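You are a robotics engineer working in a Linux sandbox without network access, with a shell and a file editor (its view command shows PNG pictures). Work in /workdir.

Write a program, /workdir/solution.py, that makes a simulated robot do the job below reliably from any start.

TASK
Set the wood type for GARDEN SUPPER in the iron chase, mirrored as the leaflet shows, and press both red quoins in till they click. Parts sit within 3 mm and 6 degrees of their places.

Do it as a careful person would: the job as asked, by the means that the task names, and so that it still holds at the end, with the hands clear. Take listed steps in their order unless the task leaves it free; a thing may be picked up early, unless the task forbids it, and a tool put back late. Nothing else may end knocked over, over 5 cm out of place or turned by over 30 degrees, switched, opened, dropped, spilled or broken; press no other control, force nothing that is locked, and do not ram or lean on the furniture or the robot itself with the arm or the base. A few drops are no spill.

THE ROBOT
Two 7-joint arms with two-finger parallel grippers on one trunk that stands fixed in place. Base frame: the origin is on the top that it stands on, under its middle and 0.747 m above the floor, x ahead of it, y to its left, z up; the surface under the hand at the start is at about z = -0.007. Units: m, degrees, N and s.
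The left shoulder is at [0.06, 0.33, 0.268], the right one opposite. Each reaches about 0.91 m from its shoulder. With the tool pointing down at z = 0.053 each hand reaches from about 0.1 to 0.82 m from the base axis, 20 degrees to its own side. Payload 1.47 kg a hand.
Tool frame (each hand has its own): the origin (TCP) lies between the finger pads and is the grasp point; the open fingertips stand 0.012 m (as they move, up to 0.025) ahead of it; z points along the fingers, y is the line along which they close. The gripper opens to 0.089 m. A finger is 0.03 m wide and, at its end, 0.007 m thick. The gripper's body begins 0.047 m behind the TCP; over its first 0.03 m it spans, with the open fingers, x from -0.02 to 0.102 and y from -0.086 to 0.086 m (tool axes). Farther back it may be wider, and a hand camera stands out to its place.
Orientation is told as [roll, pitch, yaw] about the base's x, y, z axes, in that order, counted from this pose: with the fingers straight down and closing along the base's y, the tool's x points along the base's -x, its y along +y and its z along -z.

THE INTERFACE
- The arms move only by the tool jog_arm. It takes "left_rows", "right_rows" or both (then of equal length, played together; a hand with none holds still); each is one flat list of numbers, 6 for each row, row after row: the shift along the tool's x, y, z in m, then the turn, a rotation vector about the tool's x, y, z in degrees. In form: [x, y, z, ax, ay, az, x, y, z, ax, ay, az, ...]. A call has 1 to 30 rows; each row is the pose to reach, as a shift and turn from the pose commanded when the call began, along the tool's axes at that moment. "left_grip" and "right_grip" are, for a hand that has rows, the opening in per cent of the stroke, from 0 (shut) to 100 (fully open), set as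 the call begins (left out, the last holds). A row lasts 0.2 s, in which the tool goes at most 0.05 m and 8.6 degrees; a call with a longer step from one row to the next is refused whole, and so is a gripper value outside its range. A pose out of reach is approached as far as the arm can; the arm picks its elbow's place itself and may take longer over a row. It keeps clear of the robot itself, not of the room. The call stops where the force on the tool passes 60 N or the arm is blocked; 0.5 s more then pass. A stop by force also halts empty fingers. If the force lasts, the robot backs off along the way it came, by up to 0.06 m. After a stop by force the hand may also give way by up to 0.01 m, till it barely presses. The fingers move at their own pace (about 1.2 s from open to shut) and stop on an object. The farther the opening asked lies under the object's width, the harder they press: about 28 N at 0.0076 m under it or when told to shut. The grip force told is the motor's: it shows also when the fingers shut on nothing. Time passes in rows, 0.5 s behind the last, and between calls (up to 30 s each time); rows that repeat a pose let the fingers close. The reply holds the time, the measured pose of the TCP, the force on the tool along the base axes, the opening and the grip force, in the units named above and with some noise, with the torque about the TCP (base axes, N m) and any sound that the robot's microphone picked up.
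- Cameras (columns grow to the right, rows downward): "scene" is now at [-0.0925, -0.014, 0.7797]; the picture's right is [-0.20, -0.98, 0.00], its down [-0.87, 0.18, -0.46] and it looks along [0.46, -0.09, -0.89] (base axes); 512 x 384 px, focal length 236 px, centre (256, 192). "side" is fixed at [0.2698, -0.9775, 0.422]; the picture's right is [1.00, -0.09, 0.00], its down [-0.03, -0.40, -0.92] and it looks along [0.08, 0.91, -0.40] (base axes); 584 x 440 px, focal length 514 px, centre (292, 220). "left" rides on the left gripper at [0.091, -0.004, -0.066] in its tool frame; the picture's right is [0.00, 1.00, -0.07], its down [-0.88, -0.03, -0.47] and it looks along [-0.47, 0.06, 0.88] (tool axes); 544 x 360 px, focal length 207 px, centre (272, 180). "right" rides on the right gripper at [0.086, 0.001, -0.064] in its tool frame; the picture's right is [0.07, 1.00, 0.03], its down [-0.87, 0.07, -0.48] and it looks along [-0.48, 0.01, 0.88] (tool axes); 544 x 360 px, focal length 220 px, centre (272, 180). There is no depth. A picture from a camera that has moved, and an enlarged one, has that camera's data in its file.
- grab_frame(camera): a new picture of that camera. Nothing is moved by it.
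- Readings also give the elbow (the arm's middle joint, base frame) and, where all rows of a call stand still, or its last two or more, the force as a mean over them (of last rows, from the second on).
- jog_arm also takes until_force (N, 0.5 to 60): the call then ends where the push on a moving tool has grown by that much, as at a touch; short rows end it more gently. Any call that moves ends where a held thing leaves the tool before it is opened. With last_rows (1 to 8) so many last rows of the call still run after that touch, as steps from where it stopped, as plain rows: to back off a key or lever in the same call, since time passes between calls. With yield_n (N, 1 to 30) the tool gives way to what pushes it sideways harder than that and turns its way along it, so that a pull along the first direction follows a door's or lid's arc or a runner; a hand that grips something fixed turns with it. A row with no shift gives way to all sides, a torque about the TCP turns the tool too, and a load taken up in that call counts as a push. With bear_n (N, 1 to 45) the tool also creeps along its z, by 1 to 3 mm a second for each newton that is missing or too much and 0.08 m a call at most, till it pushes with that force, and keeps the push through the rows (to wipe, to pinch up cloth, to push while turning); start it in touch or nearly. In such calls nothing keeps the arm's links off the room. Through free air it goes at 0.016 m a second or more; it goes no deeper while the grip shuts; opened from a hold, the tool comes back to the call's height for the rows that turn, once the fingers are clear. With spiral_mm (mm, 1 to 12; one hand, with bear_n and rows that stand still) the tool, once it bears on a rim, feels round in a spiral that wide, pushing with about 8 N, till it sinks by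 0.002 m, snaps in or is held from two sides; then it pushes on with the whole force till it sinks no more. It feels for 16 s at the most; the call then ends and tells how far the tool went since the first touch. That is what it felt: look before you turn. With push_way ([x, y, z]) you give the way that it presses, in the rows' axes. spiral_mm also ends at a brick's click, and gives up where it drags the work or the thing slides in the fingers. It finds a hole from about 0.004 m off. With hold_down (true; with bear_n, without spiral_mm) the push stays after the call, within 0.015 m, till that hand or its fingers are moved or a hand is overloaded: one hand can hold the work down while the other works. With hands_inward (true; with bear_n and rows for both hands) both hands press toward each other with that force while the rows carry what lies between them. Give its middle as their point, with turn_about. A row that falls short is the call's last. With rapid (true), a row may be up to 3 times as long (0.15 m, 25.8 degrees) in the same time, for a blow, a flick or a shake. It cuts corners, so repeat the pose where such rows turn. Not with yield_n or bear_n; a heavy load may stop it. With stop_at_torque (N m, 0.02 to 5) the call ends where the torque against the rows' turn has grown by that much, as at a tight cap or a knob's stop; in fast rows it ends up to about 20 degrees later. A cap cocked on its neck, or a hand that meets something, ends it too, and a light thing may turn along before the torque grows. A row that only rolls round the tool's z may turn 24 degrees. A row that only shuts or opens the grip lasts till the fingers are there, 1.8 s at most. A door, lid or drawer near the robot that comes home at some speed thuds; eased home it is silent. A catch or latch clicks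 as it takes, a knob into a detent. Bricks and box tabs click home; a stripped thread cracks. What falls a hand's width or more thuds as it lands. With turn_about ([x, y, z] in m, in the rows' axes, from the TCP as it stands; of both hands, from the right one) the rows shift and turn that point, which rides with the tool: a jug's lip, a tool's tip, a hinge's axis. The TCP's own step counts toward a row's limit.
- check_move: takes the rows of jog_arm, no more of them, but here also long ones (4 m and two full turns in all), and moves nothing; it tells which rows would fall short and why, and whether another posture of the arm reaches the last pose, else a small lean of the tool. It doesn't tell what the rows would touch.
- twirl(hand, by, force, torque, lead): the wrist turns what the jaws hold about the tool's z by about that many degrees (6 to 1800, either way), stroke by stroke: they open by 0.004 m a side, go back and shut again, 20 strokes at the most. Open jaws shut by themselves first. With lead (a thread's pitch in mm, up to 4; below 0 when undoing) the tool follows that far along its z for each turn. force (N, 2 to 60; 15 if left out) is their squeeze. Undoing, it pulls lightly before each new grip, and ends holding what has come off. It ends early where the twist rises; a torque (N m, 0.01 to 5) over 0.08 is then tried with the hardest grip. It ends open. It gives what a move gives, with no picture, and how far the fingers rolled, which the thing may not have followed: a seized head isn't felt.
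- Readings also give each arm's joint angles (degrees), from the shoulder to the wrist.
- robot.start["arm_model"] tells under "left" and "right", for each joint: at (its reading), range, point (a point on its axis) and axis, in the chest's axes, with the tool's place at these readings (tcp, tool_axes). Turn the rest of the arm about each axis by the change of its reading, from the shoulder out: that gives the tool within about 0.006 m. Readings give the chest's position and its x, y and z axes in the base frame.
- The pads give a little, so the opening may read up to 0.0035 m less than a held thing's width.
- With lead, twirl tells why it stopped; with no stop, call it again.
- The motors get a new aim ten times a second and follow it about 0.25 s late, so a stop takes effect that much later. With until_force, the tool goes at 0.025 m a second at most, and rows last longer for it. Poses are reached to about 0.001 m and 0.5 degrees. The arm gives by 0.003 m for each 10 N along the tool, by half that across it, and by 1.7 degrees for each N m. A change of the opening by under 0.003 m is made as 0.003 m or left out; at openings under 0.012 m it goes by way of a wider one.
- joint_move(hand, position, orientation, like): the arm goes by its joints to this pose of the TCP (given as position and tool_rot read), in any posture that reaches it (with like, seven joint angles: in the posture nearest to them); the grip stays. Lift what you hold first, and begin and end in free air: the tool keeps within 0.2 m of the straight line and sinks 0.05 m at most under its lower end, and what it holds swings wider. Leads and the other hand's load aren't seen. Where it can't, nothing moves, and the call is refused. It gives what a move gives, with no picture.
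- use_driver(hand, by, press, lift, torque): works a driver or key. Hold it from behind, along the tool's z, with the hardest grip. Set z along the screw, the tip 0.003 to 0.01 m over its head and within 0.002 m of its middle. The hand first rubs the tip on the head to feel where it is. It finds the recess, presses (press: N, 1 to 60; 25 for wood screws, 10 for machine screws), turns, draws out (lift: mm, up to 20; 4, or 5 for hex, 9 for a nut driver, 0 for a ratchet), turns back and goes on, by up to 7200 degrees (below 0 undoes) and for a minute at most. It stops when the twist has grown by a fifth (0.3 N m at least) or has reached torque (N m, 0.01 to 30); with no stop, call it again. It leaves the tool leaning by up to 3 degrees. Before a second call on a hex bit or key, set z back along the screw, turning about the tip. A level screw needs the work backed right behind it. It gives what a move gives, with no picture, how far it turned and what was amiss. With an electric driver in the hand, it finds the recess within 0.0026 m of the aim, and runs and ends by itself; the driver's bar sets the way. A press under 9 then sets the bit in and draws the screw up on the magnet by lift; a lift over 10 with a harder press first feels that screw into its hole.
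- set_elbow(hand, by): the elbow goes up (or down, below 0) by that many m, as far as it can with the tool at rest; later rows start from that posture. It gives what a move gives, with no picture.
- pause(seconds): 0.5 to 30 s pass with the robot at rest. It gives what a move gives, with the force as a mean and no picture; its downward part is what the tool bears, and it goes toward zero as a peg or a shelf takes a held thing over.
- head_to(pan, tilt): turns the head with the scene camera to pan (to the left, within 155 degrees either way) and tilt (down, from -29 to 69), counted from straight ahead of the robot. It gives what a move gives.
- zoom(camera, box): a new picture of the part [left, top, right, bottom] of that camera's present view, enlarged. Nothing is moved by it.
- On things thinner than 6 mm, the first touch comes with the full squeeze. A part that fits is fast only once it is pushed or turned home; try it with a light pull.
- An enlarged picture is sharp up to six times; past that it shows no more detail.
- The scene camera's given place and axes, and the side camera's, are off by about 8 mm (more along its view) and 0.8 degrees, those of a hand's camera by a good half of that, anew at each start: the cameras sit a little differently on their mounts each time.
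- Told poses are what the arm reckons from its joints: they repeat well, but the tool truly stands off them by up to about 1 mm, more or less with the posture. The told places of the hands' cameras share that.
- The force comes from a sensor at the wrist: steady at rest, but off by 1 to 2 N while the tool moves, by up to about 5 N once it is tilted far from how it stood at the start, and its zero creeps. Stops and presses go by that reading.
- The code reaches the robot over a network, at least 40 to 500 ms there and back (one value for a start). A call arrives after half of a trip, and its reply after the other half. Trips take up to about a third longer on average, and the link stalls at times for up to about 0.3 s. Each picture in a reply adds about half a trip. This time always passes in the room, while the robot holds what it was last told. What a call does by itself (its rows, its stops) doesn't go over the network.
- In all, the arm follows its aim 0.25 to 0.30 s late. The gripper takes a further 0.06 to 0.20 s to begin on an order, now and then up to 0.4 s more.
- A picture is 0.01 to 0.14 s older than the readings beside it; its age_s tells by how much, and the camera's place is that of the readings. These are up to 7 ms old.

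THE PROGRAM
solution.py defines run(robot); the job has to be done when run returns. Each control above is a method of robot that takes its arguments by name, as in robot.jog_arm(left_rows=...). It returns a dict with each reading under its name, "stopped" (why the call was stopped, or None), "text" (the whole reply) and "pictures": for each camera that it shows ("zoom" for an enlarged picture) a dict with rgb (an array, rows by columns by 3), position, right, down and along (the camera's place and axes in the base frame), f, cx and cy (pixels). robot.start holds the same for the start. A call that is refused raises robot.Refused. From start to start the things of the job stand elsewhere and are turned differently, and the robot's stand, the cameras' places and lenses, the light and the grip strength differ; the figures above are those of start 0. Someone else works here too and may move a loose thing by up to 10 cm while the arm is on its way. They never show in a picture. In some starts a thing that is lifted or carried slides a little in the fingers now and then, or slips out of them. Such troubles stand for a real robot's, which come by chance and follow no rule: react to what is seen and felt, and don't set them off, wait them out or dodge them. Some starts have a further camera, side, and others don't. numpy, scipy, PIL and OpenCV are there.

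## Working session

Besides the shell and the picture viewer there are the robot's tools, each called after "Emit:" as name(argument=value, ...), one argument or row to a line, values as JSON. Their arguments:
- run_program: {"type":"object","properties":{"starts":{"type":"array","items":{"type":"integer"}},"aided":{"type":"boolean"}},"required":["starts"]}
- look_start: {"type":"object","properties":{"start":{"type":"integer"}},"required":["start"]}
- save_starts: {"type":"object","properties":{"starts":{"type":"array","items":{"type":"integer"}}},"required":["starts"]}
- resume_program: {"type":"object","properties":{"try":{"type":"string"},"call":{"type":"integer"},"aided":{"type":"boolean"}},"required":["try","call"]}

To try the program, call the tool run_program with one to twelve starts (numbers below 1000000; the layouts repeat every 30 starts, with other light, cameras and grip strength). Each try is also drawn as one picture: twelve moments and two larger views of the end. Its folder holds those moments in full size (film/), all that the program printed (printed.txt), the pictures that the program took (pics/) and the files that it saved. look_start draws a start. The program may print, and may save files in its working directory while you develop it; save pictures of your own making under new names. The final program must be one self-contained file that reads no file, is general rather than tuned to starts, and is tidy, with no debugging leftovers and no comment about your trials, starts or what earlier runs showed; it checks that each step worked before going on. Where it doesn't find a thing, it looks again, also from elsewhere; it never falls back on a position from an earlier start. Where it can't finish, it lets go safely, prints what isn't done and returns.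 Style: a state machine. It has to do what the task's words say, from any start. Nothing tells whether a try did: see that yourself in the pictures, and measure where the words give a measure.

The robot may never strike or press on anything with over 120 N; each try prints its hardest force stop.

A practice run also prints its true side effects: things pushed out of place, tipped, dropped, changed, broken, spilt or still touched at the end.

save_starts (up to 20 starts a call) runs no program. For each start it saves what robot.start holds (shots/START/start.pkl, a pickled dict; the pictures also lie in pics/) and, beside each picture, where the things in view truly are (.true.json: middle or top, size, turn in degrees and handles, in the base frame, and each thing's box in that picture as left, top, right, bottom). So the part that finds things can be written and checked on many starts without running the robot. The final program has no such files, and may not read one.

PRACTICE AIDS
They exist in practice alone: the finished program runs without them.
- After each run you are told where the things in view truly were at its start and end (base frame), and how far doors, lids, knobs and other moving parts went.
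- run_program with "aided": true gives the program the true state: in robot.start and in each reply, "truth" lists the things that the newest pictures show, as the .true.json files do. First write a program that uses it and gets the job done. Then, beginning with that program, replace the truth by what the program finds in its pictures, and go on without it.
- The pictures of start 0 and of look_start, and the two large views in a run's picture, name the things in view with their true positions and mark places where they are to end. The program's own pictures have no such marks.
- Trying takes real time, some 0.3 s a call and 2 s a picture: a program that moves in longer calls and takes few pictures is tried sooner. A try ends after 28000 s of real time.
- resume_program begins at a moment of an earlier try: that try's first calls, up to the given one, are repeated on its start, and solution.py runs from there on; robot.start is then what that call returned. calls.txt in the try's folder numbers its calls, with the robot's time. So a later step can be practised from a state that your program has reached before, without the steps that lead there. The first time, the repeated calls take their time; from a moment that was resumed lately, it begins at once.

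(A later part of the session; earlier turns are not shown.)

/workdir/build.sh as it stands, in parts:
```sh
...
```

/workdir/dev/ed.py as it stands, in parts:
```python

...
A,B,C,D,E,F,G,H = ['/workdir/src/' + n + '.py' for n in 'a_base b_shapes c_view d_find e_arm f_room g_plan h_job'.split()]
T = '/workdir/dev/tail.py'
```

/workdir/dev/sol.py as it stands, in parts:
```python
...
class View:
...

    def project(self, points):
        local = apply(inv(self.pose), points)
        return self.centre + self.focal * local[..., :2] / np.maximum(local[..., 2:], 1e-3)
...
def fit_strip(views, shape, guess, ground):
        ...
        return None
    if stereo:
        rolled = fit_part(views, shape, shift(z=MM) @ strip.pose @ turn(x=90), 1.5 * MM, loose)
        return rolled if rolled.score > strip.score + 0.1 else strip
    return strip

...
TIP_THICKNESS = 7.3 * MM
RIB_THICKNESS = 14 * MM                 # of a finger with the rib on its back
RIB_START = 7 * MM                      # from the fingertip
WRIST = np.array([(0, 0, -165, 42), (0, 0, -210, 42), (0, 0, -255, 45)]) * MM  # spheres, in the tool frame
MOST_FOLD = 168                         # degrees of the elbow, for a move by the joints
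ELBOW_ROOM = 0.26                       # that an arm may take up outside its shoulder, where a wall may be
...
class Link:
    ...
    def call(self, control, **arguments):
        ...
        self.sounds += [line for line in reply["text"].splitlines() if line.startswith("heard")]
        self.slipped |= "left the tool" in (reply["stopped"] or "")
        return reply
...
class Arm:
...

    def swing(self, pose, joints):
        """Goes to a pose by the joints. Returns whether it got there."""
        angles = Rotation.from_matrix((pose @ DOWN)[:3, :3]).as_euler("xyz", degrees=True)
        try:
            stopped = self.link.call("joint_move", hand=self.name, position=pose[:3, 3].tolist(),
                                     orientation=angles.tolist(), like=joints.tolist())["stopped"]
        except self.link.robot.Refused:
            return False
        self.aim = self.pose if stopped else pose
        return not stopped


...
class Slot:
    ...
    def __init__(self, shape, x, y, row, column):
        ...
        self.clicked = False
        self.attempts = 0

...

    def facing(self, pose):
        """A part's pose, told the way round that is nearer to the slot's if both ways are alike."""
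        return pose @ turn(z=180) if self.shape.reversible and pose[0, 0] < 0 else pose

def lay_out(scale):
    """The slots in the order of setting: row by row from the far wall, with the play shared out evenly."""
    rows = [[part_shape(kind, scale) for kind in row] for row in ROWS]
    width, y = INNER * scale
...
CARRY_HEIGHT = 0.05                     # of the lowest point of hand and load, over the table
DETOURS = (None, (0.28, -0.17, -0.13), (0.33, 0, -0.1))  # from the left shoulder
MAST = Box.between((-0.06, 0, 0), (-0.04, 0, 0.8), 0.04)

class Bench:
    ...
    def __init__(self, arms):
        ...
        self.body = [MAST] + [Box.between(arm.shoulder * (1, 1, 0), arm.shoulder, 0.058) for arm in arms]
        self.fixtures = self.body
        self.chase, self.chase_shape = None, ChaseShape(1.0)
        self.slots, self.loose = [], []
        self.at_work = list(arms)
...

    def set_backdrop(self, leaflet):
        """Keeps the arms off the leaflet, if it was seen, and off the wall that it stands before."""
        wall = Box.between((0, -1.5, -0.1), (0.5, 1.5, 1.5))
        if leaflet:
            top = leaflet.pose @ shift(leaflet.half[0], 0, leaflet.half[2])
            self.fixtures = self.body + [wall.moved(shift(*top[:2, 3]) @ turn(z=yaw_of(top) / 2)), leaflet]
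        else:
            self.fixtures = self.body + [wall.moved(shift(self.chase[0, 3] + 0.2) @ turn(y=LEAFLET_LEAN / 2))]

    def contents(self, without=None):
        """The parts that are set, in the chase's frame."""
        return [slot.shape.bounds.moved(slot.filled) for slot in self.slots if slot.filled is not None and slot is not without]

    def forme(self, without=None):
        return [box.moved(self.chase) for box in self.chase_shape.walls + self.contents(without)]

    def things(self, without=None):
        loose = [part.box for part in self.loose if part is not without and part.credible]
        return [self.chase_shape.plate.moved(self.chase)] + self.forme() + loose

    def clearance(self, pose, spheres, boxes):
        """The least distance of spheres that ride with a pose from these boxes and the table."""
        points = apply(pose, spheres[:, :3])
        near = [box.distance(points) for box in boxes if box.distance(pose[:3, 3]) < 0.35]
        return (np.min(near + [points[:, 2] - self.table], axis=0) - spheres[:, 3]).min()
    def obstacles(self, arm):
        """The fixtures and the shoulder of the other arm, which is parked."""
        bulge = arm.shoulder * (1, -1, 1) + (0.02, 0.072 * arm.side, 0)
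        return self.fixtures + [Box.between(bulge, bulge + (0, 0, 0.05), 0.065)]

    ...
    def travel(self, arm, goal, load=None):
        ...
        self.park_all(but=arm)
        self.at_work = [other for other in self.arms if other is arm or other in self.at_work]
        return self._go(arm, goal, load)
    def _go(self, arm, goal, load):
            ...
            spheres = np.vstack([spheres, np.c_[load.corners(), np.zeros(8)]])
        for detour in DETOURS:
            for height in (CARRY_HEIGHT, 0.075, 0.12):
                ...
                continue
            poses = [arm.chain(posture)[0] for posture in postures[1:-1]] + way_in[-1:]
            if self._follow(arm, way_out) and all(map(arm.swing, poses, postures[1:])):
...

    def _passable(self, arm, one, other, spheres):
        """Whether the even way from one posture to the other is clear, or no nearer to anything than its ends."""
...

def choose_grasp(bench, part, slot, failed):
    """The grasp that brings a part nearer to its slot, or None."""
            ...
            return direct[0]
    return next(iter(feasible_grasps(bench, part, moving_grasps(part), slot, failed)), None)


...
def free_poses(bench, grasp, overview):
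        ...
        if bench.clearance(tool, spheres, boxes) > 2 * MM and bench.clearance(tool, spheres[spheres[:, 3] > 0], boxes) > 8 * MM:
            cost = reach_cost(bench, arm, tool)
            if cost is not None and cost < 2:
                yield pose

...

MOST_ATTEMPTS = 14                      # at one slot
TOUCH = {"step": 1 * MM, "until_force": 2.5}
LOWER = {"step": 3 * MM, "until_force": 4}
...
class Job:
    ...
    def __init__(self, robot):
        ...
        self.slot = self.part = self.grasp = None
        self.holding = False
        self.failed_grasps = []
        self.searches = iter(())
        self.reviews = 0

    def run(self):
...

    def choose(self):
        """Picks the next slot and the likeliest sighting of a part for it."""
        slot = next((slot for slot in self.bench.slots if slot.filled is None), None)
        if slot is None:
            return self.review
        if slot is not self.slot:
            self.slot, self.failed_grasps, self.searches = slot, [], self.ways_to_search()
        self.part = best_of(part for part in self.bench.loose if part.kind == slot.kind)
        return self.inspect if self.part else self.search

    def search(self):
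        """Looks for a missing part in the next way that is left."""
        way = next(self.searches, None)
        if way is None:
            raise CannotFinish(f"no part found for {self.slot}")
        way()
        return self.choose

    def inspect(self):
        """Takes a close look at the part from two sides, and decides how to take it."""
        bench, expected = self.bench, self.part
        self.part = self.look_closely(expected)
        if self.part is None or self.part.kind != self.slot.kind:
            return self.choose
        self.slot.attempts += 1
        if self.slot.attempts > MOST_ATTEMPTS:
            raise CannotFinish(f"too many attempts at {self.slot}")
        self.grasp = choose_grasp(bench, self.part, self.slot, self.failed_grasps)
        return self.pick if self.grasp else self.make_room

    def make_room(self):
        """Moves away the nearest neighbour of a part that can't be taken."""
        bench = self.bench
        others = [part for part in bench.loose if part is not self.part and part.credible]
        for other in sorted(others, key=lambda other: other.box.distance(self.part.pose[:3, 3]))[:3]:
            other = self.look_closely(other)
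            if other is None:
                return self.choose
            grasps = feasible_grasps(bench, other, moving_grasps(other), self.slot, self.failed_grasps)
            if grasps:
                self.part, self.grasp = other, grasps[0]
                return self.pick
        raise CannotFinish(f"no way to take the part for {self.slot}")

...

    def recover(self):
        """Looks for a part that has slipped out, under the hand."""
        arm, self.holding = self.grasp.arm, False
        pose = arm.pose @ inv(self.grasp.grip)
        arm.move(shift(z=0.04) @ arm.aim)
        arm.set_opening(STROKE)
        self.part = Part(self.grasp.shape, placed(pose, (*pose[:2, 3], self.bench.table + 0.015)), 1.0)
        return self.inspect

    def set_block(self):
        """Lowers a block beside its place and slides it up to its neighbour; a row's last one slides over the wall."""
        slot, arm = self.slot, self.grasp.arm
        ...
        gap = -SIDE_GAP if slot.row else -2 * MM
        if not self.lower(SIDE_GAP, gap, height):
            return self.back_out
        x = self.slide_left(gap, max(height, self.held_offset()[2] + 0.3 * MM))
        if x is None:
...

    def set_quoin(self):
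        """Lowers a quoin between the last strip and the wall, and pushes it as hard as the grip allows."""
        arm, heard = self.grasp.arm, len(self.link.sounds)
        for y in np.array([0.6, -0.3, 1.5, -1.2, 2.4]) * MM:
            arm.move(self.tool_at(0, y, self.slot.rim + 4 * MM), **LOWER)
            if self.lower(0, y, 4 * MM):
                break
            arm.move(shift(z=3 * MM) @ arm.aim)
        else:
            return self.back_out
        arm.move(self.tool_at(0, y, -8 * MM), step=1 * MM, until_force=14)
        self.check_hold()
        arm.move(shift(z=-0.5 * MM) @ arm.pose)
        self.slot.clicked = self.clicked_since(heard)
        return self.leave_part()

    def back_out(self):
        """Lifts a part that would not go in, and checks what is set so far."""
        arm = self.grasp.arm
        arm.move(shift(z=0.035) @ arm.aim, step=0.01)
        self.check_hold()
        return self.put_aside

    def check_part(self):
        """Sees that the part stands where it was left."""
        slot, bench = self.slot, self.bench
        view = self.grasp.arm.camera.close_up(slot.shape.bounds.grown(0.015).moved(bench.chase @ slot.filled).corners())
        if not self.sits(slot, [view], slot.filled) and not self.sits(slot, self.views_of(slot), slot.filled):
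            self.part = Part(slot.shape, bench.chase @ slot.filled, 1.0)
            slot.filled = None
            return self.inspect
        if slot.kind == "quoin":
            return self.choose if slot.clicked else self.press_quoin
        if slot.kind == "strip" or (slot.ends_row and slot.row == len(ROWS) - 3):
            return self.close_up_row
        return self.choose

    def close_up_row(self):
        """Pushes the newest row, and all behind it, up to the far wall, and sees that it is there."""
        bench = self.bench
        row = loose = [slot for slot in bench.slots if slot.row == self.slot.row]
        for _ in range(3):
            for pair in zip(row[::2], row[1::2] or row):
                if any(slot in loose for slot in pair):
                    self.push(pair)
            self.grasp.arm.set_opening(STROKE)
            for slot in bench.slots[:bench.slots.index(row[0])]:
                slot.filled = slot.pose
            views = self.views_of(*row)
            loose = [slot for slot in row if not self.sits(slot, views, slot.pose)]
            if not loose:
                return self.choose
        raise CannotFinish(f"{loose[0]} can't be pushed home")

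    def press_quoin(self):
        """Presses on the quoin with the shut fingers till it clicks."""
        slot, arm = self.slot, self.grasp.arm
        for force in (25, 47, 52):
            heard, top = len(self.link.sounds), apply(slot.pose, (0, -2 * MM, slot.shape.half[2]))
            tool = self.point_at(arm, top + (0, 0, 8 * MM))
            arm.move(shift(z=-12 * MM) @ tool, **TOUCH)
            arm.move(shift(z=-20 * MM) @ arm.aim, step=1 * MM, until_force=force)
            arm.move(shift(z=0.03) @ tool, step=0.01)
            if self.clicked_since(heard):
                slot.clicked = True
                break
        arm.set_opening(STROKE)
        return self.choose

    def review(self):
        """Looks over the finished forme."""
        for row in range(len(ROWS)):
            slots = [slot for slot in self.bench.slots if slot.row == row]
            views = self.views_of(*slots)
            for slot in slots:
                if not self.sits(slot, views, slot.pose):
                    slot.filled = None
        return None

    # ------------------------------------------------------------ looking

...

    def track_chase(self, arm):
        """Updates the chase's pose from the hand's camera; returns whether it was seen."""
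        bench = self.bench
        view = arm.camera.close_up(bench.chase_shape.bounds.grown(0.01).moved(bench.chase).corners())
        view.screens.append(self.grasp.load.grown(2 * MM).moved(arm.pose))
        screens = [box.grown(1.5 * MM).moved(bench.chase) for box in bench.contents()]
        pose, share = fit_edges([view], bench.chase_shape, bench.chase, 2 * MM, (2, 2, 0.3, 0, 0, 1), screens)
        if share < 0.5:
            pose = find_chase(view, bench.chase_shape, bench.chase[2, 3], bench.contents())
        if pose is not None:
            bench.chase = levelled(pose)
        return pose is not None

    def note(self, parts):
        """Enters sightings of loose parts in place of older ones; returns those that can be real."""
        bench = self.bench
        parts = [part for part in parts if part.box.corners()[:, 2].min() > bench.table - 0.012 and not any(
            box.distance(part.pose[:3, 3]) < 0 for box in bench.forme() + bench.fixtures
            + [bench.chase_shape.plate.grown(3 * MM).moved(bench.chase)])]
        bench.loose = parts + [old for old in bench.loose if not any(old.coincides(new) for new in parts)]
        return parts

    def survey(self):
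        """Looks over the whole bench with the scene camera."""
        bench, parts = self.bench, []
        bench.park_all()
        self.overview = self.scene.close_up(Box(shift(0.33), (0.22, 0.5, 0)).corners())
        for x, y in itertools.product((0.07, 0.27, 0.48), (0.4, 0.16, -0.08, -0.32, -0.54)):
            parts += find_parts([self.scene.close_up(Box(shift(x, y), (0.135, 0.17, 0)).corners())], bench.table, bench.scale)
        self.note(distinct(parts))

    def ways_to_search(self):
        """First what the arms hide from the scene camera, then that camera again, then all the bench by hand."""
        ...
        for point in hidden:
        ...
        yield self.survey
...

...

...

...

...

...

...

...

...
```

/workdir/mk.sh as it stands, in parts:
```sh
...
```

```bash
cd /workdir; cp -r src /tmp/src_020; cat > /tmp/e.py <<'E'
import sys; sys.path.insert(0,'/workdir/dev')
from ed import *
# ---- views told from another frame
sub(C,'''    def project(self, points):
        local = apply(inv(self.pose), points)''','''    def told_from(self, frame):
        """The same view, with all places told in that frame."""
        view = copy.copy(self)
        view.told, view.screens = inv(frame) @ self.told, [box.moved(inv(frame)) for box in self.screens]
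        return view

    def project(self, points):
        local = apply(inv(self.pose), points)''')
sub(D,'''    if stereo:
        rolled = fit_part(views, shape, shift(z=MM) @ strip.pose @ turn(x=90), 1.5 * MM, loose)
        return rolled if rolled.score > strip.score + 0.1 else strip
    return strip''','''    return strip''')
# ---- arm
between(E,'    def swing(self, pose, joints):',None,'''    def swing(self, pose, joints):
        """Goes to a pose by the joints. Returns why it did not get there, or None."""
        angles = Rotation.from_matrix((pose @ DOWN)[:3, :3]).as_euler("xyz", degrees=True)
        try:
            stopped = self.link.call("joint_move", hand=self.name, position=pose[:3, 3].tolist(),
                                     orientation=angles.tolist(), like=joints.tolist())["stopped"]
        except self.link.robot.Refused:
            return "refused"
        self.aim = self.pose if stopped else pose
        return stopped
''')
# ---- room
between(F,'''
    def facing(self, pose):''','''

def lay_out''','''
    def takes(self, pose):
        """Whether a part at that pose in the chase is so near that closing up the rows brings it home."""
        if self.shape.reversible and pose[0, 0] < 0:
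            pose = pose @ turn(z=180)
        x, y, z = (pose - self.pose)[:3, 3] / MM
        beside, short, high = {"strip": (3, 25, 3), "quoin": (3, 3, 8)}.get(self.kind, (3 if self.ends_row else 6, 7, 3))
        return -3 < x < beside and -short < y < 3 and abs(z) < high and abs(yaw_of(pose)) < 6 and pose[2, 2] > 0.985
''')
sub(F,'''MAST = Box''','''CLEAR_WIDTH = 0.45                      # from the chase to where other things may stand on the left
ROOM_WIDTH = 0.68                       # from the chase to where a wall may be on the left
CLUTTER_HEIGHT = 0.07
MAST = Box''')
sub(F,'''        self.fixtures = self.body
        self.chase,''','''        self.fixtures = self.body
        self.clutter, self.bumps = [], []
        self.chase,''')
between(F,'    def set_backdrop','    def contents','''    def set_backdrop(self, leaflet):
        """Keeps the arms off the leaflet, if it was seen, off the walls and off what stands beside the work."""
        x, y = self.chase[:2, 3]
        wall = Box.between((0, -1.5, -0.1), (0.5, 1.5, 1.5))
        left = wall.moved(shift(y=max(y + ROOM_WIDTH, self.arms[0].shoulder[1] + ELBOW_ROOM - 0.02)) @ turn(z=90))
        if leaflet:
            top = leaflet.pose @ shift(leaflet.half[0], 0, leaflet.half[2])
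            self.fixtures = self.body + [left, wall.moved(shift(*top[:2, 3]) @ turn(z=yaw_of(top) / 2)), leaflet]
        else:
            self.fixtures = self.body + [left, wall.moved(shift(x + 0.2) @ turn(y=LEAFLET_LEAN / 2))]
        self.clutter = [Box.between((x - 0.15, y + CLEAR_WIDTH, -1), (1.5, 1.5, self.table + CLUTTER_HEIGHT))]

    def covers(self, point):
        """Whether a point lies in the work area or just beside it."""
        return abs(point[1] - self.chase[1, 3]) < CLEAR_WIDTH + 0.09

    def strays(self):
        """The loose parts that lie in or on the chase."""
        inside = Box(self.chase, (*self.chase_shape.outer - 5 * MM, 1))
        spots = grid(np.linspace(-1, 1, 9), (-1, 1), (-1, 1))
        return [part for part in self.loose
                if part.credible and inside.distance(apply(part.pose, spots * part.shape.half)).min() < 0]

''')
sub(F,'''        """The fixtures and the shoulder of the other arm, which is parked."""''','''        """The fixtures, the clutter, where an arm met something, and the shoulder of the other arm, which is parked."""''')
sub(F,"return self.fixtures + [Box.between(bulge","return self.fixtures + self.clutter + self.bumps + [Box.between(bulge")
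sub(F,'''        self.at_work = [other for other in self.arms if other is arm or other in self.at_work]''','''        self.at_work = [arm] + [other for other in self.at_work if other is not arm]''')
between(F,'''            poses = [arm.chain(posture)[0] for posture in postures[1:-1]]''','    def _passable','''            if not self._follow(arm, way_out):
                self._unfold(arm, spheres)
                continue
            poses = [arm.chain(posture)[0] for posture in postures[1:-1]] + way_in[-1:]
            for pose, posture in zip(poses, postures[1:]):
                back = arm.aim, arm.joints
                stopped = arm.swing(pose, posture)
                if stopped:
                    break
            else:
                return self._follow(arm, way_in[::-1])
            if stopped != "refused":
                if not (load and arm.link.slipped):
                    self.bumps.append(Box(arm.pose @ shift(z=-0.12), (0.02, 0.02, 0.12)))
                    arm.swing(*back)
                break
        return False

    def _into_the_open(self, arm, pose, joints, spheres, height):
        """The way from a pose up to that height and away from the robot's body; and the joint angles at its end."""
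        lift = height - self.clearance(pose, spheres, [])
        if self.clearance(shift(z=max(lift, 0)) @ pose, spheres, self.clutter) < 0.02:
            lift += CLUTTER_HEIGHT + 0.025 - height
        lift *= lift > 1 * MM
        nearest = min(self.body, key=lambda box: box.distance(pose[:3, 3]))
        ways = unit((pose - nearest.pose)[:2, 3]), unit(apply(pose, WRIST[-1, :3])[:2] - arm.shoulder[:2])
        least_slack = min(arm.slack(joints) - 1, 2)
        for retreat, away in [(0, ways[0]), *itertools.product((0.03, 0.06, 0.1, 0.14), ways)]:
            end = shift(*away * retreat, lift) @ pose
            found = arm.solve_near(joints, end)
            if (found is not None and found[3] < MOST_FOLD and arm.slack(found) > least_slack
                    and self.clearance(end, spheres, self.body) > 0.025):
                break
        way = [pose] + [shift(*away * 0.01, lift) @ pose] * bool(lift and retreat) + [end] * bool(lift or retreat)
        return way, joints if found is None else found

    def _unfold(self, arm, spheres):
        """Frees an arm that is caught at the ends of its joints: the elbow opens, the wrist turns back, the hand rises."""
        here = arm.chain(arm.joints)[0]
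        eased = np.clip(arm.joints, arm.limits[:, 0] + 12, arm.limits[:, 1] - 12)
        for elbow, shoulder in itertools.product((-10, -5), (0, -4, 4, -8)):
            pose = arm.chain(eased + (0, shoulder, 0, elbow, 0, 0, 0))[0] @ inv(here) @ arm.aim
            pose = shift(z=max(0, self.clearance(arm.aim, spheres, []) + 0.02 - self.clearance(pose, spheres, []))) @ pose
            if self.clearance(pose, spheres, self.obstacles(arm)) > 0.015 and arm.reaches(pose):
                arm.move(pose, step=0.01, until_force=8)
                return

''')
E
python3 /tmp/e.py; python3 - <<'E'
import sys; sys.path.insert(0,'/workdir')
from tools_truth import truth
import os
print(sorted(t['tilt'] for s in os.listdir('shots') for t in truth(s) if 'strip' in t['name']))
E
grep -h 'grip ' runs/020*/printed.txt | awk '{print $5}' | sort -n | head -20 | tr '\n' ' '; grep -h -A1 'LOOK strip' runs/020*/printed.txt | grep pick | cut -c1-100 | head -30;  grep -h -A3 'LOOK strip' runs/020*/printed.txt | grep grip | cut -c1-130
```

```text
[0, 0, 0, 0, 0, 0, 0, 0, 0, 0, 0, 0, 0, 0, 0, 0, 0, 0, 0, 0, 0, 0, 0, 0, 0, 0, 0, 0, 0, 0, 0, 0, 0, 0, 0, 0, 0, 0, 0, 0, 0, 0, 0, 0, 0, 0, 0, 0, 0, 0, 0, 0, 0, 0, 0, 0, 0, 0, 0, 0, 0, 0, 0, 0, 0, 0, 0, 0, 0, 3, 3, 3, 3, 4, 4, 8]
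0.60 0.61 0.63 0.64 0.65 0.65 0.67 0.67 0.67 0.67 0.68 0.68 0.71 0.72 0.72 0.73 0.73 0.73 0.74 0.74 209|408   pick right cost 0.9 lean 0 open 7.0 w 13.7/13.8 -> carry
459|768   pick right cost 0.9 lean 0 open 7.0 w 13.7/13.8 -> carry
244|496   pick right cost 2.2 lean 0 open 7.0 w 13.2/13.0 -> carry
383|758   pick right cost 0.8 lean 0 open 7.0 w 13.2/13.0 -> carry
587|1141   pick right cost 0.7 lean 0 open 7.0 w 13.2/13.0 -> carry
236|419   pick right cost 1.0 lean 0 open 7.0 w 88.8/13.4 -> inspect
252|460   pick right cost 1.0 lean 0 open 7.0 w 13.5/13.4 -> carry
370|664   pick left cost 1.0 lean 0 open 7.0 w 13.2/13.4 -> carry
624|1116   pick right cost 1.0 lean 0 open 7.0 w 13.2/13.4 -> carry
196|347   pick left cost 1.9 lean 0 open 7.0 w 14.4/14.6 -> carry
324|587   pick right cost 0.8 lean 0 open 7.0 w 14.4/14.6 -> carry
593|1072   pick right cost 0.7 lean 0 open 7.0 w 14.4/14.6 -> carry
223|458   pick right cost 0.8 lean 0 open 7.0 w 13.2/13.2 -> carry
345|694   pick right cost 0.7 lean 0 open 7.0 w 13.2/13.2 -> carry
562|1102   pick right cost 0.9 lean 0 open 7.0 w 13.2/13.2 -> carry
208|397   pick left cost 1.2 lean 0 open 7.0 w 13.6/13.7 -> carry
341|659   pick right cost 0.9 lean 0 open 7.0 w 13.6/13.7 -> carry
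612|1181   pick right cost 0.8 lean 3 open 7.0 w 88.4/13.7 -> inspect
628|1216   pick right cost 0.8 lean 0 open 7.0 w 13.6/13.7 -> carry
212|414   grip True score 0.96 1 [-0.1 -0.4 -0. ] [-0.3 -0.1  0.1] tip 5.8 at -0 0 err[ 0.1 -0.9  0.2] y0 T0
462|774   grip True score 0.99 1 [-0.3 -0.   1. ] [-0.6 -0.1  0. ] tip 6.8 at -0 1 err[ 0.   0.1 -0.1] y0 T0
248|502   grip True score 0.97 1 [-0.4 -0.1 -0. ] [0.  0.2 0.1] tip 5.1 at -0 0
386|763   grip True score 0.97 1 [-0.4  0.   0.7] [-0.1 -0.3  0.1] tip 5.8 at -0 0 err[-0.5 -0.4 -0.4] y-0 T0
590|1145   grip True score 1.00 1 [0.2 0.1 0.7] [ 0.1 -0.1  0.2] tip 5.8 at 0 0 err[-0.5 -0.6 -0.5] y-0 T0
255|465   grip True score 1.00 1 [ 0.3 -0.2 -0.9] [ 0.5  0.6 -0.1] tip 4.4 at 0 1 err[ 0.8 -0.5  0.4] y-0 T0
373|671   grip True score 0.82 1 [-0.1  0.5  0.5] [0.6 0.1 0.4] tip 5.9 at -0 0
627|1120   grip True score 0.96 1 [-0.7  0.4  0.1] [-0.1 -0.2 -0. ] tip 5.6 at -1 0 err[ 0.9 -0.6 -0.6] y0 T0
200|354   grip True score 0.87 1 [-0.1  0.  -0.5] [0.1 0.2 0.1] tip 6.0 at 12 0 err[ 0.3 -0.9 -0.2] y0 T0
327|592   grip True score 0.82 1 [-0.6  0.4  1.1] [-0.3 -0.7 -0.1] tip 7.4 at -1 1
596|1077   grip True score 1.00 1 [-0.6  0.2  0.4] [ 0.  -0.1  0. ] tip 6.9 at -1 0 err[ 0.7 -0.5 -0.7] y0 T0
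227|464   grip True score 0.92 2 [ 1.3  0.2 -2. ] [ 0.2 -1.1 -0.3] tip 3.0 at 1 1 err[ 0.9 -0.1  2.3] y0 T0
348|700   grip True score 0.95 1 [ 0.  -0.1 -0.2] [ 0.2 -0.5  0.1] tip 4.9 at 0 1
566|1110   grip True score 0.97 1 [-0.7 -0.2  0.7] [-0.2  0.2  0.1] tip 5.9 at -1 0 err[ 0.1 -0.3  0.2] y0 T0
212|402   grip True score 0.94 1 [-0.5  0.   0.3] [-0.3 -0.1  0.1] tip 6.0 at -0 0 err[ 0.2 -0.5 -1.4] y-0 T0
344|663   grip True score 0.97 1 [-0.3  0.1  1.4] [-0.5 -0.2  0.1] tip 7.0 at -0 0
631|1221   grip True score 0.90 1 [ 0.  -0.2  0.3] [ 0.1 -0.3  0.2] tip 5.9 at 0 0 err[-0.1  0.4 -0.4] y-0 T0
```

```bash
cd /workdir; cat > /tmp/e.py <<'E'
import sys; sys.path.insert(0,'/workdir/dev')
from ed import *
between(F,'''        for detour in DETOURS:''','    def _into_the_open','''        bumps = len(self.bumps)
        for way_out, swings, way_in in self._routes(arm, goal, joints, spheres):
            free = self._follow(arm, way_out)
            if free and all(self._swing(arm, *swing) for swing in swings):
                return self._follow(arm, way_in)
            if len(self.bumps) > bumps or (load and arm.link.slipped):
                break
            if not free:
                self._unfold(arm, spheres)
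        return False

    def _routes(self, arm, goal, joints, spheres):
        """Clear routes from where the arm is now: the way out, the poses and postures to swing to, and the way in."""
        for detour in DETOURS:
            for height in (CARRY_HEIGHT, 0.075, 0.12):
                way_out, start = self._into_the_open(arm, arm.aim, arm.joints, spheres, height)
                way_in, end = self._into_the_open(arm, goal, joints, spheres, height)
                postures = [start, end]
                if detour:
                    middle = arm.solve(shift(*arm.shoulder + np.multiply(detour, (1, arm.side, 1))) @ turn(z=180) @ DOWN)
                    postures[1:1] = [np.r_[middle[:6], posture[6]] for posture in postures]
                if all(self._passable(arm, *leg, spheres) for leg in zip(postures, postures[1:])):
                    poses = [arm.chain(posture)[0] for posture in postures[1:-1]] + way_in[-1:]
                    yield way_out, zip(poses, postures[1:]), way_in[::-1]
                    break

    def _swing(self, arm, pose, joints):
        """Swings an arm over and returns whether it arrived; if it meets something, it goes back and keeps off there."""
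        start, slipped = (arm.aim, arm.joints), arm.link.slipped
        stopped = arm.swing(pose, joints)
        if stopped not in (None, "refused") and arm.link.slipped == slipped:
            self.bumps.append(Box(arm.pose @ shift(z=-0.12), (0.02, 0.02, 0.12)))
            arm.swing(*start)
        return not stopped

''')
sub(F,"DETOURS = (None, (0.28","DETOURS = (None, None, (0.28")
sub(F,"start, slipped = (arm.aim, arm.joints), arm.link.slipped","start = arm.aim, arm.joints")
sub(F,'''if stopped not in (None, "refused") and arm.link.slipped == slipped:''','''if stopped not in (None, "refused") and SLIP not in stopped:''')
sub(E,'''self.slipped |= "left the tool" in''','''self.slipped |= SLIP in''')
sub(E,'''MOST_FOLD = 168 ''','''SLIP = "left the tool"                  # in the reason for a stop
MOST_FOLD = 168 ''')

# ---- job
sub(H,'''MOST_ATTEMPTS = 14                      # at one slot
''','''MOST_LOOKS = 40                         # at parts, for one slot
''')
sub(F,"self.attempts = 0","self.looks = 0")
sub(H,'''        self.holding = False
        self.failed_grasps = []
        self.searches = iter(())
        self.reviews = 0
''','''        self.holding = self.disturbed = False
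        self.failed_grasps, self.false_sightings = [], []
        self.searches = iter(())
''')
between(H,'    def choose(self):','    def make_room','''    def choose(self):
        """Picks the next slot and the likeliest sighting of a part for it; what lies loose in the chase comes first."""
        bench, strays = self.bench, self.bench.strays()
        if self.disturbed and not strays:
            return self.check_row
        slot = next((slot for slot in bench.slots if slot.filled is None), None)
        if slot is None:
            return self.review
        if slot is not self.slot:
            self.slot, self.failed_grasps, self.searches = slot, [], self.ways_to_search()
        self.part = best_of(part for part in strays or bench.loose if part.kind == slot.kind) or best_of(strays)
        return self.inspect if self.part else self.search

    def search(self):
        """Looks for a missing part in the next way that is left."""
        way = next(self.searches, None)
        if way is None:
            raise CannotFinish(f"no part found for {self.slot}")
        way()
        return self.choose

    def inspect(self):
        """Takes a close look at the part from two sides, and decides how to take it."""
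        bench, slot = self.bench, self.slot
        slot.looks += 1
        if slot.looks > MOST_LOOKS:
            raise CannotFinish(f"too many attempts at {slot}")
        part = self.part = self.look_closely(self.part)
        strays = bench.strays()
        if part in strays:
            if part.kind == slot.kind and part.faced and slot.takes(inv(bench.chase) @ part.pose):
                bench.loose.remove(part)
                slot.filled = placed(slot.pose, (*(inv(bench.chase) @ part.pose)[:2, 3], slot.pose[2, 3]))
                return self.check_part
            self.grasp = moving_grasp(bench, part, self.failed_grasps)
        elif part is None or part.kind != slot.kind or strays or self.disturbed:
            return self.choose
        else:
            self.grasp = choose_grasp(bench, part, slot, self.failed_grasps)
        return self.pick if self.grasp else self.make_room

''')
between(H,'''            grasps = feasible_grasps(bench, other, moving_grasps''','''        raise CannotFinish(f"no way to take''','''            self.grasp = moving_grasp(bench, other, self.failed_grasps)
            if self.grasp:
                self.part = other
                return self.pick
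''')
sub(H,"key=lambda other: other.box.distance(self.part.pose[:3, 3]))[:3]:","key=lambda other: other.box.distance(self.part.pose[:3, 3]))[:5]:")
sub(G,'''    return next(iter(feasible_grasps(bench, part, moving_grasps(part), slot, failed)), None)
''','''    return moving_grasp(bench, part, failed)
''')
sub(G,'''def choose_grasp(''','''def moving_grasp(bench, part, failed):
    """The best grasp for putting a part down elsewhere, or None."""
    return next(iter(feasible_grasps(bench, part, moving_grasps(part), None, failed)), None)


def choose_grasp(''')
sub(G,'''            cost = reach_cost(bench, arm, tool)
            if cost is not None and cost < 2:
                yield pose''','''            cost, drawn_back = reach_cost(bench, arm, tool), arm.solve(tool @ shift(z=-0.05))
            if cost is not None and cost < 2 and drawn_back is not None and drawn_back[3] < MOST_FOLD:
                yield pose''')
between(H,'    def recover(self):','    def set_block','''    def recover(self):
        """Looks for a part that has slipped out, under the hand."""
        bench, arm, self.holding = self.bench, self.grasp.arm, False
        pose = arm.pose @ inv(self.grasp.grip)
        self.disturbed |= apart(pose, bench.chase) < 0.16
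        arm.move(shift(z=0.04) @ arm.aim, step=0.01)
        arm.set_opening(STROKE)
        self.part = Part(self.grasp.shape, placed(pose, (*pose[:2, 3], bench.table + 0.015)), 1.0)
        return self.inspect

''')
between(H,'    def set_quoin(self):','    def close_up_row','''    def set_quoin(self):
        """Lowers a quoin between the last strip and the wall, and pushes it as hard as the grip allows."""
        arm = self.grasp.arm
        for y in np.array([0.6, -0.3, 1.5, -1.2, 2.4]) * MM:
            arm.move(self.tool_at(0, y, self.slot.rim + 4 * MM), **LOWER)
            if self.lower(0, y, 4 * MM):
                break
            arm.move(shift(z=3 * MM) @ arm.aim)
        else:
            return self.back_out
        heard = len(self.link.sounds)
        arm.move(self.tool_at(0, y, -8 * MM), step=1 * MM, until_force=14)
        arm.move(shift(z=-0.5 * MM) @ arm.pose)
        state = self.leave_part()
        self.slot.clicked = self.clicked_since(heard)
        return state

    def back_out(self):
        """Lifts a part that would not go in."""
        arm, self.disturbed = self.grasp.arm, True
        arm.move(shift(z=0.035) @ arm.aim, step=0.01)
        self.check_hold()
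        return self.put_aside

    def check_part(self):
        """Sees that the part stands where it was left."""
        slot, bench = self.slot, self.bench
        view = bench.at_work[0].camera.close_up(slot.shape.bounds.grown(0.015).moved(bench.chase @ slot.filled).corners())
        if not self.stands(slot, [view], slot.filled):
            self.take_back(slot)
            return self.inspect
        if slot.kind == "quoin":
            return self.choose if slot.clicked else self.press_quoin
        if slot.kind == "strip" or (slot.ends_row and slot.row == len(ROWS) - 3):
            return self.close_up_row
        return self.choose

    def check_row(self):
        """Sees that the newest row still stands; a part that doesn't is set anew, with all that follow it."""
        self.disturbed = False
        filled = [slot for slot in self.bench.slots if slot.filled is not None and not slot.clicked]
        row = [slot for slot in filled if slot.row == filled[-1].row]
        views = self.views_of(*row) if row else []
        upset = list(itertools.dropwhile(lambda slot: self.stands(slot, views, slot.filled), row))
        if upset and upset[0].kind == "strip":
            self.slot = upset[0]
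            return self.close_up_row
        for slot in upset:
            self.take_back(slot)
        return self.choose

''')
between(H,'    def close_up_row','    # ------------------------------------------------------------ looking','''    def close_up_row(self):
        """Pushes the newest row, and all behind it, up to the far wall, and sees that it is there."""
        bench = self.bench
        row = loose = [slot for slot in bench.slots if slot.row == self.slot.row]
        for _ in range(3):
            arm = bench.at_work[0]
            for pair in zip(row[::2], row[1::2] or row):
                if any(slot in loose for slot in pair):
                    self.push(arm, pair)
            arm.set_opening(STROKE)
            for slot in bench.slots[:bench.slots.index(row[0])]:
                slot.filled = slot.pose
            views = self.views_of(*row)
            loose = [slot for slot in row if not self.stands(slot, views, slot.pose)]
            if not loose:
                return self.choose
        for slot in row[row.index(loose[0]):]:
            self.take_back(slot)
        return self.choose

    def press_quoin(self):
        """Presses on the quoin with the shut fingers till it clicks."""
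        slot, arm = self.slot, self.bench.at_work[0]
        for force in (25, 47, 52):
            heard, top = len(self.link.sounds), apply(slot.pose, (0, -2 * MM, slot.shape.half[2]))
            tool = self.point_at(arm, top + (0, 0, 12 * MM))
            arm.move(shift(z=-16 * MM) @ tool, **TOUCH)
            arm.move(shift(z=-22 * MM) @ arm.aim, step=1 * MM, until_force=force)
            arm.move(shift(z=0.03) @ tool, step=0.01)
            if self.clicked_since(heard):
                slot.clicked = True
                break
        arm.set_opening(STROKE)
        return self.choose

    def review(self):
        """Looks over the finished forme."""
        for row in range(len(ROWS)):
            slots = [slot for slot in self.bench.slots if slot.row == row]
            views = self.views_of(*slots)
            for slot in slots:
                if not self.stands(slot, views, slot.pose):
                    slot.filled = None
        return None

''')
between(H,'    def track_chase','    def look_around','''    def track_chase(self, arm):
        """Updates the chase's pose from a hand's camera; returns whether it was seen."""
        bench = self.bench
        view = arm.camera.close_up(bench.chase_shape.bounds.grown(0.01).moved(bench.chase).corners())
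        view.screens += [self.grasp.load.grown(2 * MM).moved(arm.pose)] if self.holding else []
        screens = [box.grown(1.5 * MM).moved(bench.chase) for box in bench.contents()]
        pose, share = max((fit_edges([view], bench.chase_shape, bench.chase @ shift(*offset), 2 * MM,
                                     (2, 2, 0.3, 0, 0, 1), screens) for offset in grid((0, -3, 3), (0, 3)) * MM),
                          key=lambda fit: round(fit[1], 1))
        if share < 0.5:
            pose = find_chase(view, bench.chase_shape, bench.chase[2, 3], bench.contents())
        if pose is not None:
            bench.chase = levelled(pose)
        return pose is not None

    def note(self, parts):
        """Enters sightings of loose parts in place of older ones; returns those that can be real."""
        bench = self.bench
        solids = bench.forme() + bench.fixtures + [bench.chase_shape.plate.grown(3 * MM).moved(bench.chase)]
        parts = [part for part in parts if part.box.corners()[:, 2].min() > bench.table - 0.012
                 and bench.covers(part.pose[:3, 3]) and all(box.distance(part.pose[:3, 3]) > 0 for box in solids)]
        bench.loose = parts + [old for old in bench.loose if not any(old.coincides(new) for new in parts)]
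        return parts

    def note_glimpses(self, parts):
        """Enters sightings from a single view, but not the chase's seats or what has twice proved false."""
        bench = self.bench
        seats = Box(bench.chase @ shift(y=SEAT[1] * bench.scale), (0.06, 0.025, 1))
        return self.note([part for part in parts if (part.shape.relief or seats.distance(part.pose[:3, 3]) > 0) and sum(
            part.kind == other.kind and apart(part.pose, other.pose) < 0.015 for other in self.false_sightings) < 2])

    def survey(self):
        """Looks over the whole bench with the scene camera."""
        bench, parts = self.bench, []
        bench.park_all()
        self.overview = self.scene.close_up(Box(shift(0.33), (0.22, 0.5, 0)).corners())
        for x, y in itertools.product((0.07, 0.27, 0.48), (0.4, 0.16, -0.08, -0.32, -0.54)):
            parts += find_parts([self.scene.close_up(Box(shift(x, y), (0.135, 0.17, 0)).corners())], bench.table, bench.scale)
        self.false_sightings = []
        self.note_glimpses(distinct(parts))

    def ways_to_search(self):
        """First what the arms hide from the scene camera, then that camera again, then all the bench by hand."""
        hidden = [arm.shoulder[:2] + (x, y * arm.side) for x, y in ((0.14, 0), (0.1, 0.15), (0.04, -0.14)) for arm in self.arms]
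        everywhere = sorted(grid((-0.17, 0, 0.16), np.arange(-3, 4) * 0.14), key=norm) + self.bench.chase[:2, 3]
        for point in filter(self.bench.covers, hidden):
            yield partial(self.look_around, point)
        yield self.survey
        for point in everywhere:
            yield partial(self.look_around, point)
        for point in everywhere if self.slot.shape.relief else ():
            yield partial(self.look_for_tumbled, self.slot.shape, point)

''')
sub(H,"return self.note([part for part in found if part.credible])","return self.note_glimpses([part for part in found if part.credible])")
sub(H,'''            moved = best_of(part for part in self.look_around''','''            self.false_sightings.append(expected)
            moved = best_of(part for part in self.look_around''')
between(H,'    def views_of','    def measure_grip','''    def views_of(self, *slots):
        """Two close-ups of these slots; the chase's pose is brought up to date."""
        corners = np.vstack([slot.shape.bounds.moved(pose).corners()
                             for slot in slots for pose in (slot.pose, slot.filled) if pose is not None])
        views = self.view_pair(Box.between(corners.min(axis=0), corners.max(axis=0)).moved(self.bench.chase), 0.012)
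        if views:
            self.track_chase(self.bench.at_work[0])
        return views

    def stands(self, slot, views, where):
        """Whether these views, or else new ones, show a slot's part at that pose in the chase."""
        return self.sits(slot, views, where) or self.sits(slot, self.views_of(slot), where)

    def sits(self, slot, views, where):
        """Whether the views show a slot's part at that pose in the chase; if so, its place is noted."""
        bench = self.bench
        loose = (3, 3, 2, 2 * (slot.kind != "strip"), 2, 4) if len(views) > 1 else (3, 3, 0, 0, 0, 4)
        screens = [box.grown(-0.5 * MM) for box in bench.chase_shape.walls + bench.contents(without=slot)]
        views = [view.told_from(bench.chase) for view in views]
        for guess in (where, shift(-1.5 * MM, 1.5 * MM) @ where) if views else ():
            seen = fit_part(views, slot.shape, guess, 2.5 * MM, loose, screens)
            roll, pitch, yaw = rotvec(inv(where) @ seen.pose)
            if (seen.score > (0.6 if slot.shape.relief else 0.4) and abs(seen.pose - where)[:3, 3].max() < 3 * MM
                    and abs(yaw) < 6 and np.hypot(roll, pitch) < 9):
                slot.filled = placed(where, (*seen.pose[:2, 3], where[2, 3]))
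                return True
        return False

''')
sub(H,'''        view = arm.camera.close_up(grasp.load.grown(0.012).moved(arm.pose).corners())
        view.told, view.screens = inv(arm.pose) @ view.told, finger_screens(arm.opening)
''','''        view = arm.camera.close_up(grasp.load.grown(0.012).moved(arm.pose).corners()).told_from(arm.pose)
''')
sub(H,"if seen.score < good - 0.2:","if seen.score < (0.5 if grasp.shape.reversible else 0.6):")
sub(H,'''    def point_at(self, arm, point):''','''    def take_back(self, slot):
        """Counts a slot's part as loose again."""
        self.part = Part(slot.shape, self.bench.chase @ slot.filled, 1.0)
        self.bench.loose.append(self.part)
        slot.filled = None

    def point_at(self, arm, point):''')
between(H,'    def push(self, slots):','    def clicked_since','''    def push(self, arm, slots):
        """Pushes the parts of these slots away from the seats with a fingertip, till they resist."""
        way, middle = self.bench.chase[:3, 1], slots[0].pose[1, 3]
        behind = slots[0].shape.half[1] + (SHUT_TIP if slots[0].kind == "strip" else RIB_THICKNESS)
        x = np.mean([slot.filled[0, 3] for slot in slots])
        start = min(slot.filled[1, 3] for slot in slots) - 6 * MM
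        tool = self.point_at(arm, (x, start - behind, 7 * MM))
        arm.move(shift(z=7 * MM) @ tool, **LOWER) or arm.move(tool, step=1 * MM, until_force=1.5)
        home = shift(*way * (middle - start)) @ arm.aim
        arm.move(shift(*way * -3 * MM) @ home, step=2 * MM, until_force=5)
        arm.move(shift(*way * 3 * MM) @ home, **TOUCH)
        back = shift(*way * -4 * MM) @ arm.aim
        arm.move(back, shift(z=0.04) @ back, step=0.01)

''')
sub(E,'''RIB_THICKNESS = 14''','''SHUT_TIP = 5.5 * MM                     # from the TCP to where a shut fingertip pushes
RIB_THICKNESS = 14''')
sub(H,'''        if not self.lower(SIDE_GAP, gap, height):
            return self.back_out
        x = self.slide_left(gap, max''','''        neighbour = self.bench.slots[self.bench.slots.index(slot) - 1]
        beside = SIDE_GAP + (max(0, (neighbour.filled - neighbour.pose)[0, 3]) if slot.column else 0)
        if not self.lower(beside, gap, height):
            return self.back_out
        x = self.slide_left(gap, max''')
sub(T,"hook(Job, 'push', lambda s, r, b, sl:","hook(Job, 'push', lambda s, r, b, arm, sl:")
sub(T,"round(s.grasp.arm.opening * 1e3, 1)))","round(arm.opening * 1e3, 1)))")
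sub(T,"(inv(s.bench.chase) @ LAST[0].pose - slot.pose)[:3, 3] * 1e3, rotvec(inv(s.bench.chase) @ LAST[0].pose)","(LAST[0].pose - slot.pose)[:3, 3] * 1e3, rotvec(LAST[0].pose)")
sub(T,"lambda s, r, b, p, q: (not r or","lambda s, r, b, p, q: (r or")
sub(T,"'press_quoin', 'review'):","'press_quoin', 'review', 'check_row'):")
sub(T,"FITS = []","hook(Bench, '_unfold', lambda s, r, b, arm, sp: P('  UNFOLD', b, arm.joints), lambda s, arm, sp: arm.joints)\nhook(Job, 'take_back', lambda s, r, b, sl: P('  TAKEBACK', sl))\nFITS = []")
E
python3 /tmp/e.py; sh mk.sh; grep -h 'sits' runs/020_start{2,5,15,16,27}/printed.txt | awk -F'|' '$1>640' | awk '{print $3,$4,$5,$6,$7,$8,$9,$10,$11,$12,$13}' | tail -42; grep -B6 -A3 'slide False' runs/020_start16/printed.txt | cut -c1-140
```

```text
quoin True 0.84 [-0.2 -1.1 0. ] [ 0. 0. -0.3]
quoin True 0.67 [-0.3 1.6 0. ] [0. 0. 0.7] 
N True 0.82 [-0.5 0.4 0.5] [-0.6 0. 0.2]  
E True 0.83 [-1.2 0.3 0.5] [-1.1 2.1 0.2]  
D True 0.86 [-1.2 0.4 0.5] [-0.4 0.8 0.3]  
R True 0.85 [-1.3 0.3 0.5] [-1. -1.3 -0.3]  
A True 0.85 [-1.7 0.3 0.5] [-0.7 -0.1 0.6]  
G True 0.83 [-1.8 0.4 0.6] [-0.2 0.6 -0.2]  
strip True 0.74 [-0.3 0.2 -0.1] [-0.9 -0.1 -0. ] 
leaf True 0.79 [-0.5 0.8 0.5] [-1. 0.1 0.2]  
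daisy True 0.82 [-1.1 0.7 1. ] [-2.4 -0.8 -0.3] 
leaf True 0.78 [-0.8 1.3 0.4] [ 1.8 0. -0.1] 
strip True 0.74 [0.3 1.1 0.2] [ 3.4 0.4 -0.1] 
R True 0.81 [-0.3 1.3 0.7] [-1.3 -1.1 0.3]  
E True 0.81 [-0.6 1.4 0.7] [-1.1 0.3 -1.4]  
P True 0.86 [-1.3 1.9 0.1] [1.2 1.8 0.9]  
P True 0.88 [-0.3 1.8 0.3] [ 0.7 -3.3 0. ]
U True 0.84 [-0.7 2. -0. ] [ 1.1 -3.4 -0.3]
S True 0.84 [-0.4 1.5 0.6] [-0.7 -0.2 0.1]  
strip True 0.90 [-0.7 1.8 -0.2] [ 1. 0.1 -0. ]
quoin True 0.75 [-0.6 -0.4 0.9] [-3.6 -0. -0.5]  
quoin True 0.68 [-0.4 -0.3 1.4] [-2.5 -0.3 0.6]  
N True 0.81 [-0.4 0.2 0.8] [-0.1 -0.5 0.1]  
E True 0.86 [-1.5 0.2 0.8] [-0.1 4.4 0.2]  
D True 0.86 [-1.1 0.1 0.8] [-0.3 0.6 0.6]  
R True 0.87 [-1.4 0.1 0.6] [-0.3 -0.2 0.1]  
A True 0.89 [-1.5 0.1 0.6] [-0.1 -0.2 0.4]  
G True 0.84 [-1.5 0. 0.5] [-0.3 0.5 -0.2]  
strip True 0.50 [-0. -0.1 -0. ] [-2.4 -0.3 0.1] 
leaf True 0.82 [-0.7 0.3 0.3] [-0.4 -0. -0.1]  
daisy True 0.82 [-1. 0.2 0.2] [-0.1 -0.3 -0.4]  
leaf True 0.84 [-0.8 0.3 0.1] [ 0.3 -0.5 -0.1] 
strip True 0.71 [-0. 0.9 0.3] [ 1.2 0.2 -0.1] 
R True 0.85 [-0.3 1. 0.9] [-0.9 -0.7 0.1]  
E True 0.84 [-1. 1.5 0.6] [ 1. 1.2 -1.4] 
P True 0.90 [-1.2 1.3 0.4] [0.3 1.2 0.9]  
P True 0.91 [-0.4 1.1 0.6] [-0.7 -3.2 -0.2]  
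U True 0.89 [-1.1 1. 0.6] [-1. -2.4 -0.3]  
S True 0.85 [-0.1 1. 0.7] [-0.8 0.4 0. ] 
strip True 0.91 [-0.2 1.4 0.3] [ 0.8 0.1 -0.1] 
quoin True 0.85 [-0.4 -0.7 1.1] [-2.6 0.5 -0.1]  
quoin True 0.83 [-0.6 -0.9 0.8] [-3.1 -0.2 0.2]  
390|702   push None [-33.3   6.7][-0.2 -0.4] [-10.1   7. ][-0.5 -0.4] [-4.5  6.8][-2.2  0. ]* 1.5
397|716   sits strip True 0.95 [ 0.4  0.8 -0.4] [ 1.   0.1 -0. ]
403|729 LOOK R (row 5, place 1) -> R 0.85 [380 366   9] yaw-110 tilt0
409|744   pick left cost 0.6 lean 0 open 7.0 w 28.8/28.8 -> carry
412|747   grip True score 0.61 45 [ 1.3  0.1 -0.4] [-0.2  2.3 -0.1] tip 11.6 at -6 2
413|747   chase True [321.5  90.3   0.9] -96.59 share 1.00
418|756   slide False [ 2.5 -3.4  2.9] [-0.9 -0.4 -0.8]
418|756   BACK_OUT
419|757   PUT_ASIDE
432|774 LOOK R (row 5, place 1) -> R 0.87 [441 261   9] yaw-90 tilt0
```

```bash
cd /workdir; grep -c check_row solution.py; grep 'grip .* score 0.6' runs/020*/printed.txt | cut -c1-150; python3 mont.py /tmp/m.png 4 0.7 $(grep 'grip .* score 0.6' runs/020*/printed.txt | awk -F'[:|]' '{sub("printed.txt","",$1); printf "%sv%04d.png\n",$1,$2}')
```

```text
3
runs/020_start15/printed.txt:176|365   grip True score 0.68 45 [-0.7  0.1  1.6] [-0.2  0.8  0.1] tip 11.9 at -7 1 err[-0.4  1.  -0.8] y-0 T0
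runs/020_start15/printed.txt:297|591   grip True score 0.67 45 [ 0.4  0.3 -0.7] [ 0.3 -0.1 -0.2] tip 11.7 at 0 0 err[0.1 0.  0.7] y0 T0
runs/020_start15/printed.txt:361|714   grip True score 0.67 45 [ 0.8 -0.3  2. ] [0.2 0.4 0.2] tip 14.3 at 1 0 err[-1.   0.6 -0.8] y-0 T1
runs/020_start16/printed.txt:292|532   grip True score 0.65 45 [ 0.1 -0.1 -0.5] [-1.  -0.4 -0.1] tip 12.1 at 0 1 err[-0.2  1.   0. ] y0 T0
runs/020_start16/printed.txt:351|628   grip True score 0.65 45 [0.2 0.4 0.4] [-0.9 -0.  -0.1] tip 13.0 at 0 1 err[0.1 0.4 0.1] y0 T0
runs/020_start16/printed.txt:412|747   grip True score 0.61 45 [ 1.3  0.1 -0.4] [-0.2  2.3 -0.1] tip 11.6 at -6 2
runs/020_start27/printed.txt:277|556   grip True score 0.68 45 [0.6 0.2 0. ] [-0.6  0.1 -0. ] tip 12.4 at 1 1 err[0.2 0.3 0.5] y-0 T0
runs/020_start27/printed.txt:302|611   grip True score 0.60 45 [-3.4 -0.2  2.8] [0.2 2.1 0.2] tip 14.5 at -7 2 err[ 1.4  2.6 -3.2] y-0 T10
runs/020_start27/printed.txt:324|649   grip True score 0.63 45 [-1.8  0.2  0.7] [-0.1 -1.1  0.2] tip 13.0 at -2 1 err[ 0.  -2.1 -0.8] y-0 T0
runs/020_start27/printed.txt:384|766   grip True score 0.64 45 [1.4 0.2 1. ] [-0.2  1.3  0.1] tip 13.0 at -6 2 err[-0.7  0.1  0.1] y-0 T0
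runs/020_start5/printed.txt:250|473   grip True score 0.67 45 [-1.4  0.1  0.5] [-1.2 -0.7  0.2] tip 13.1 at -1 1 err[-0.5 -0.3 -0.2] y0 T1
runs/020_start5/printed.txt:322|623   grip True score 0.67 45 [ 1.9 -0.   1.8] [ 0.3 -0.8 -0.1] tip 14.5 at 2 1 err[0.5 1.4 0.6] y0 T1
```

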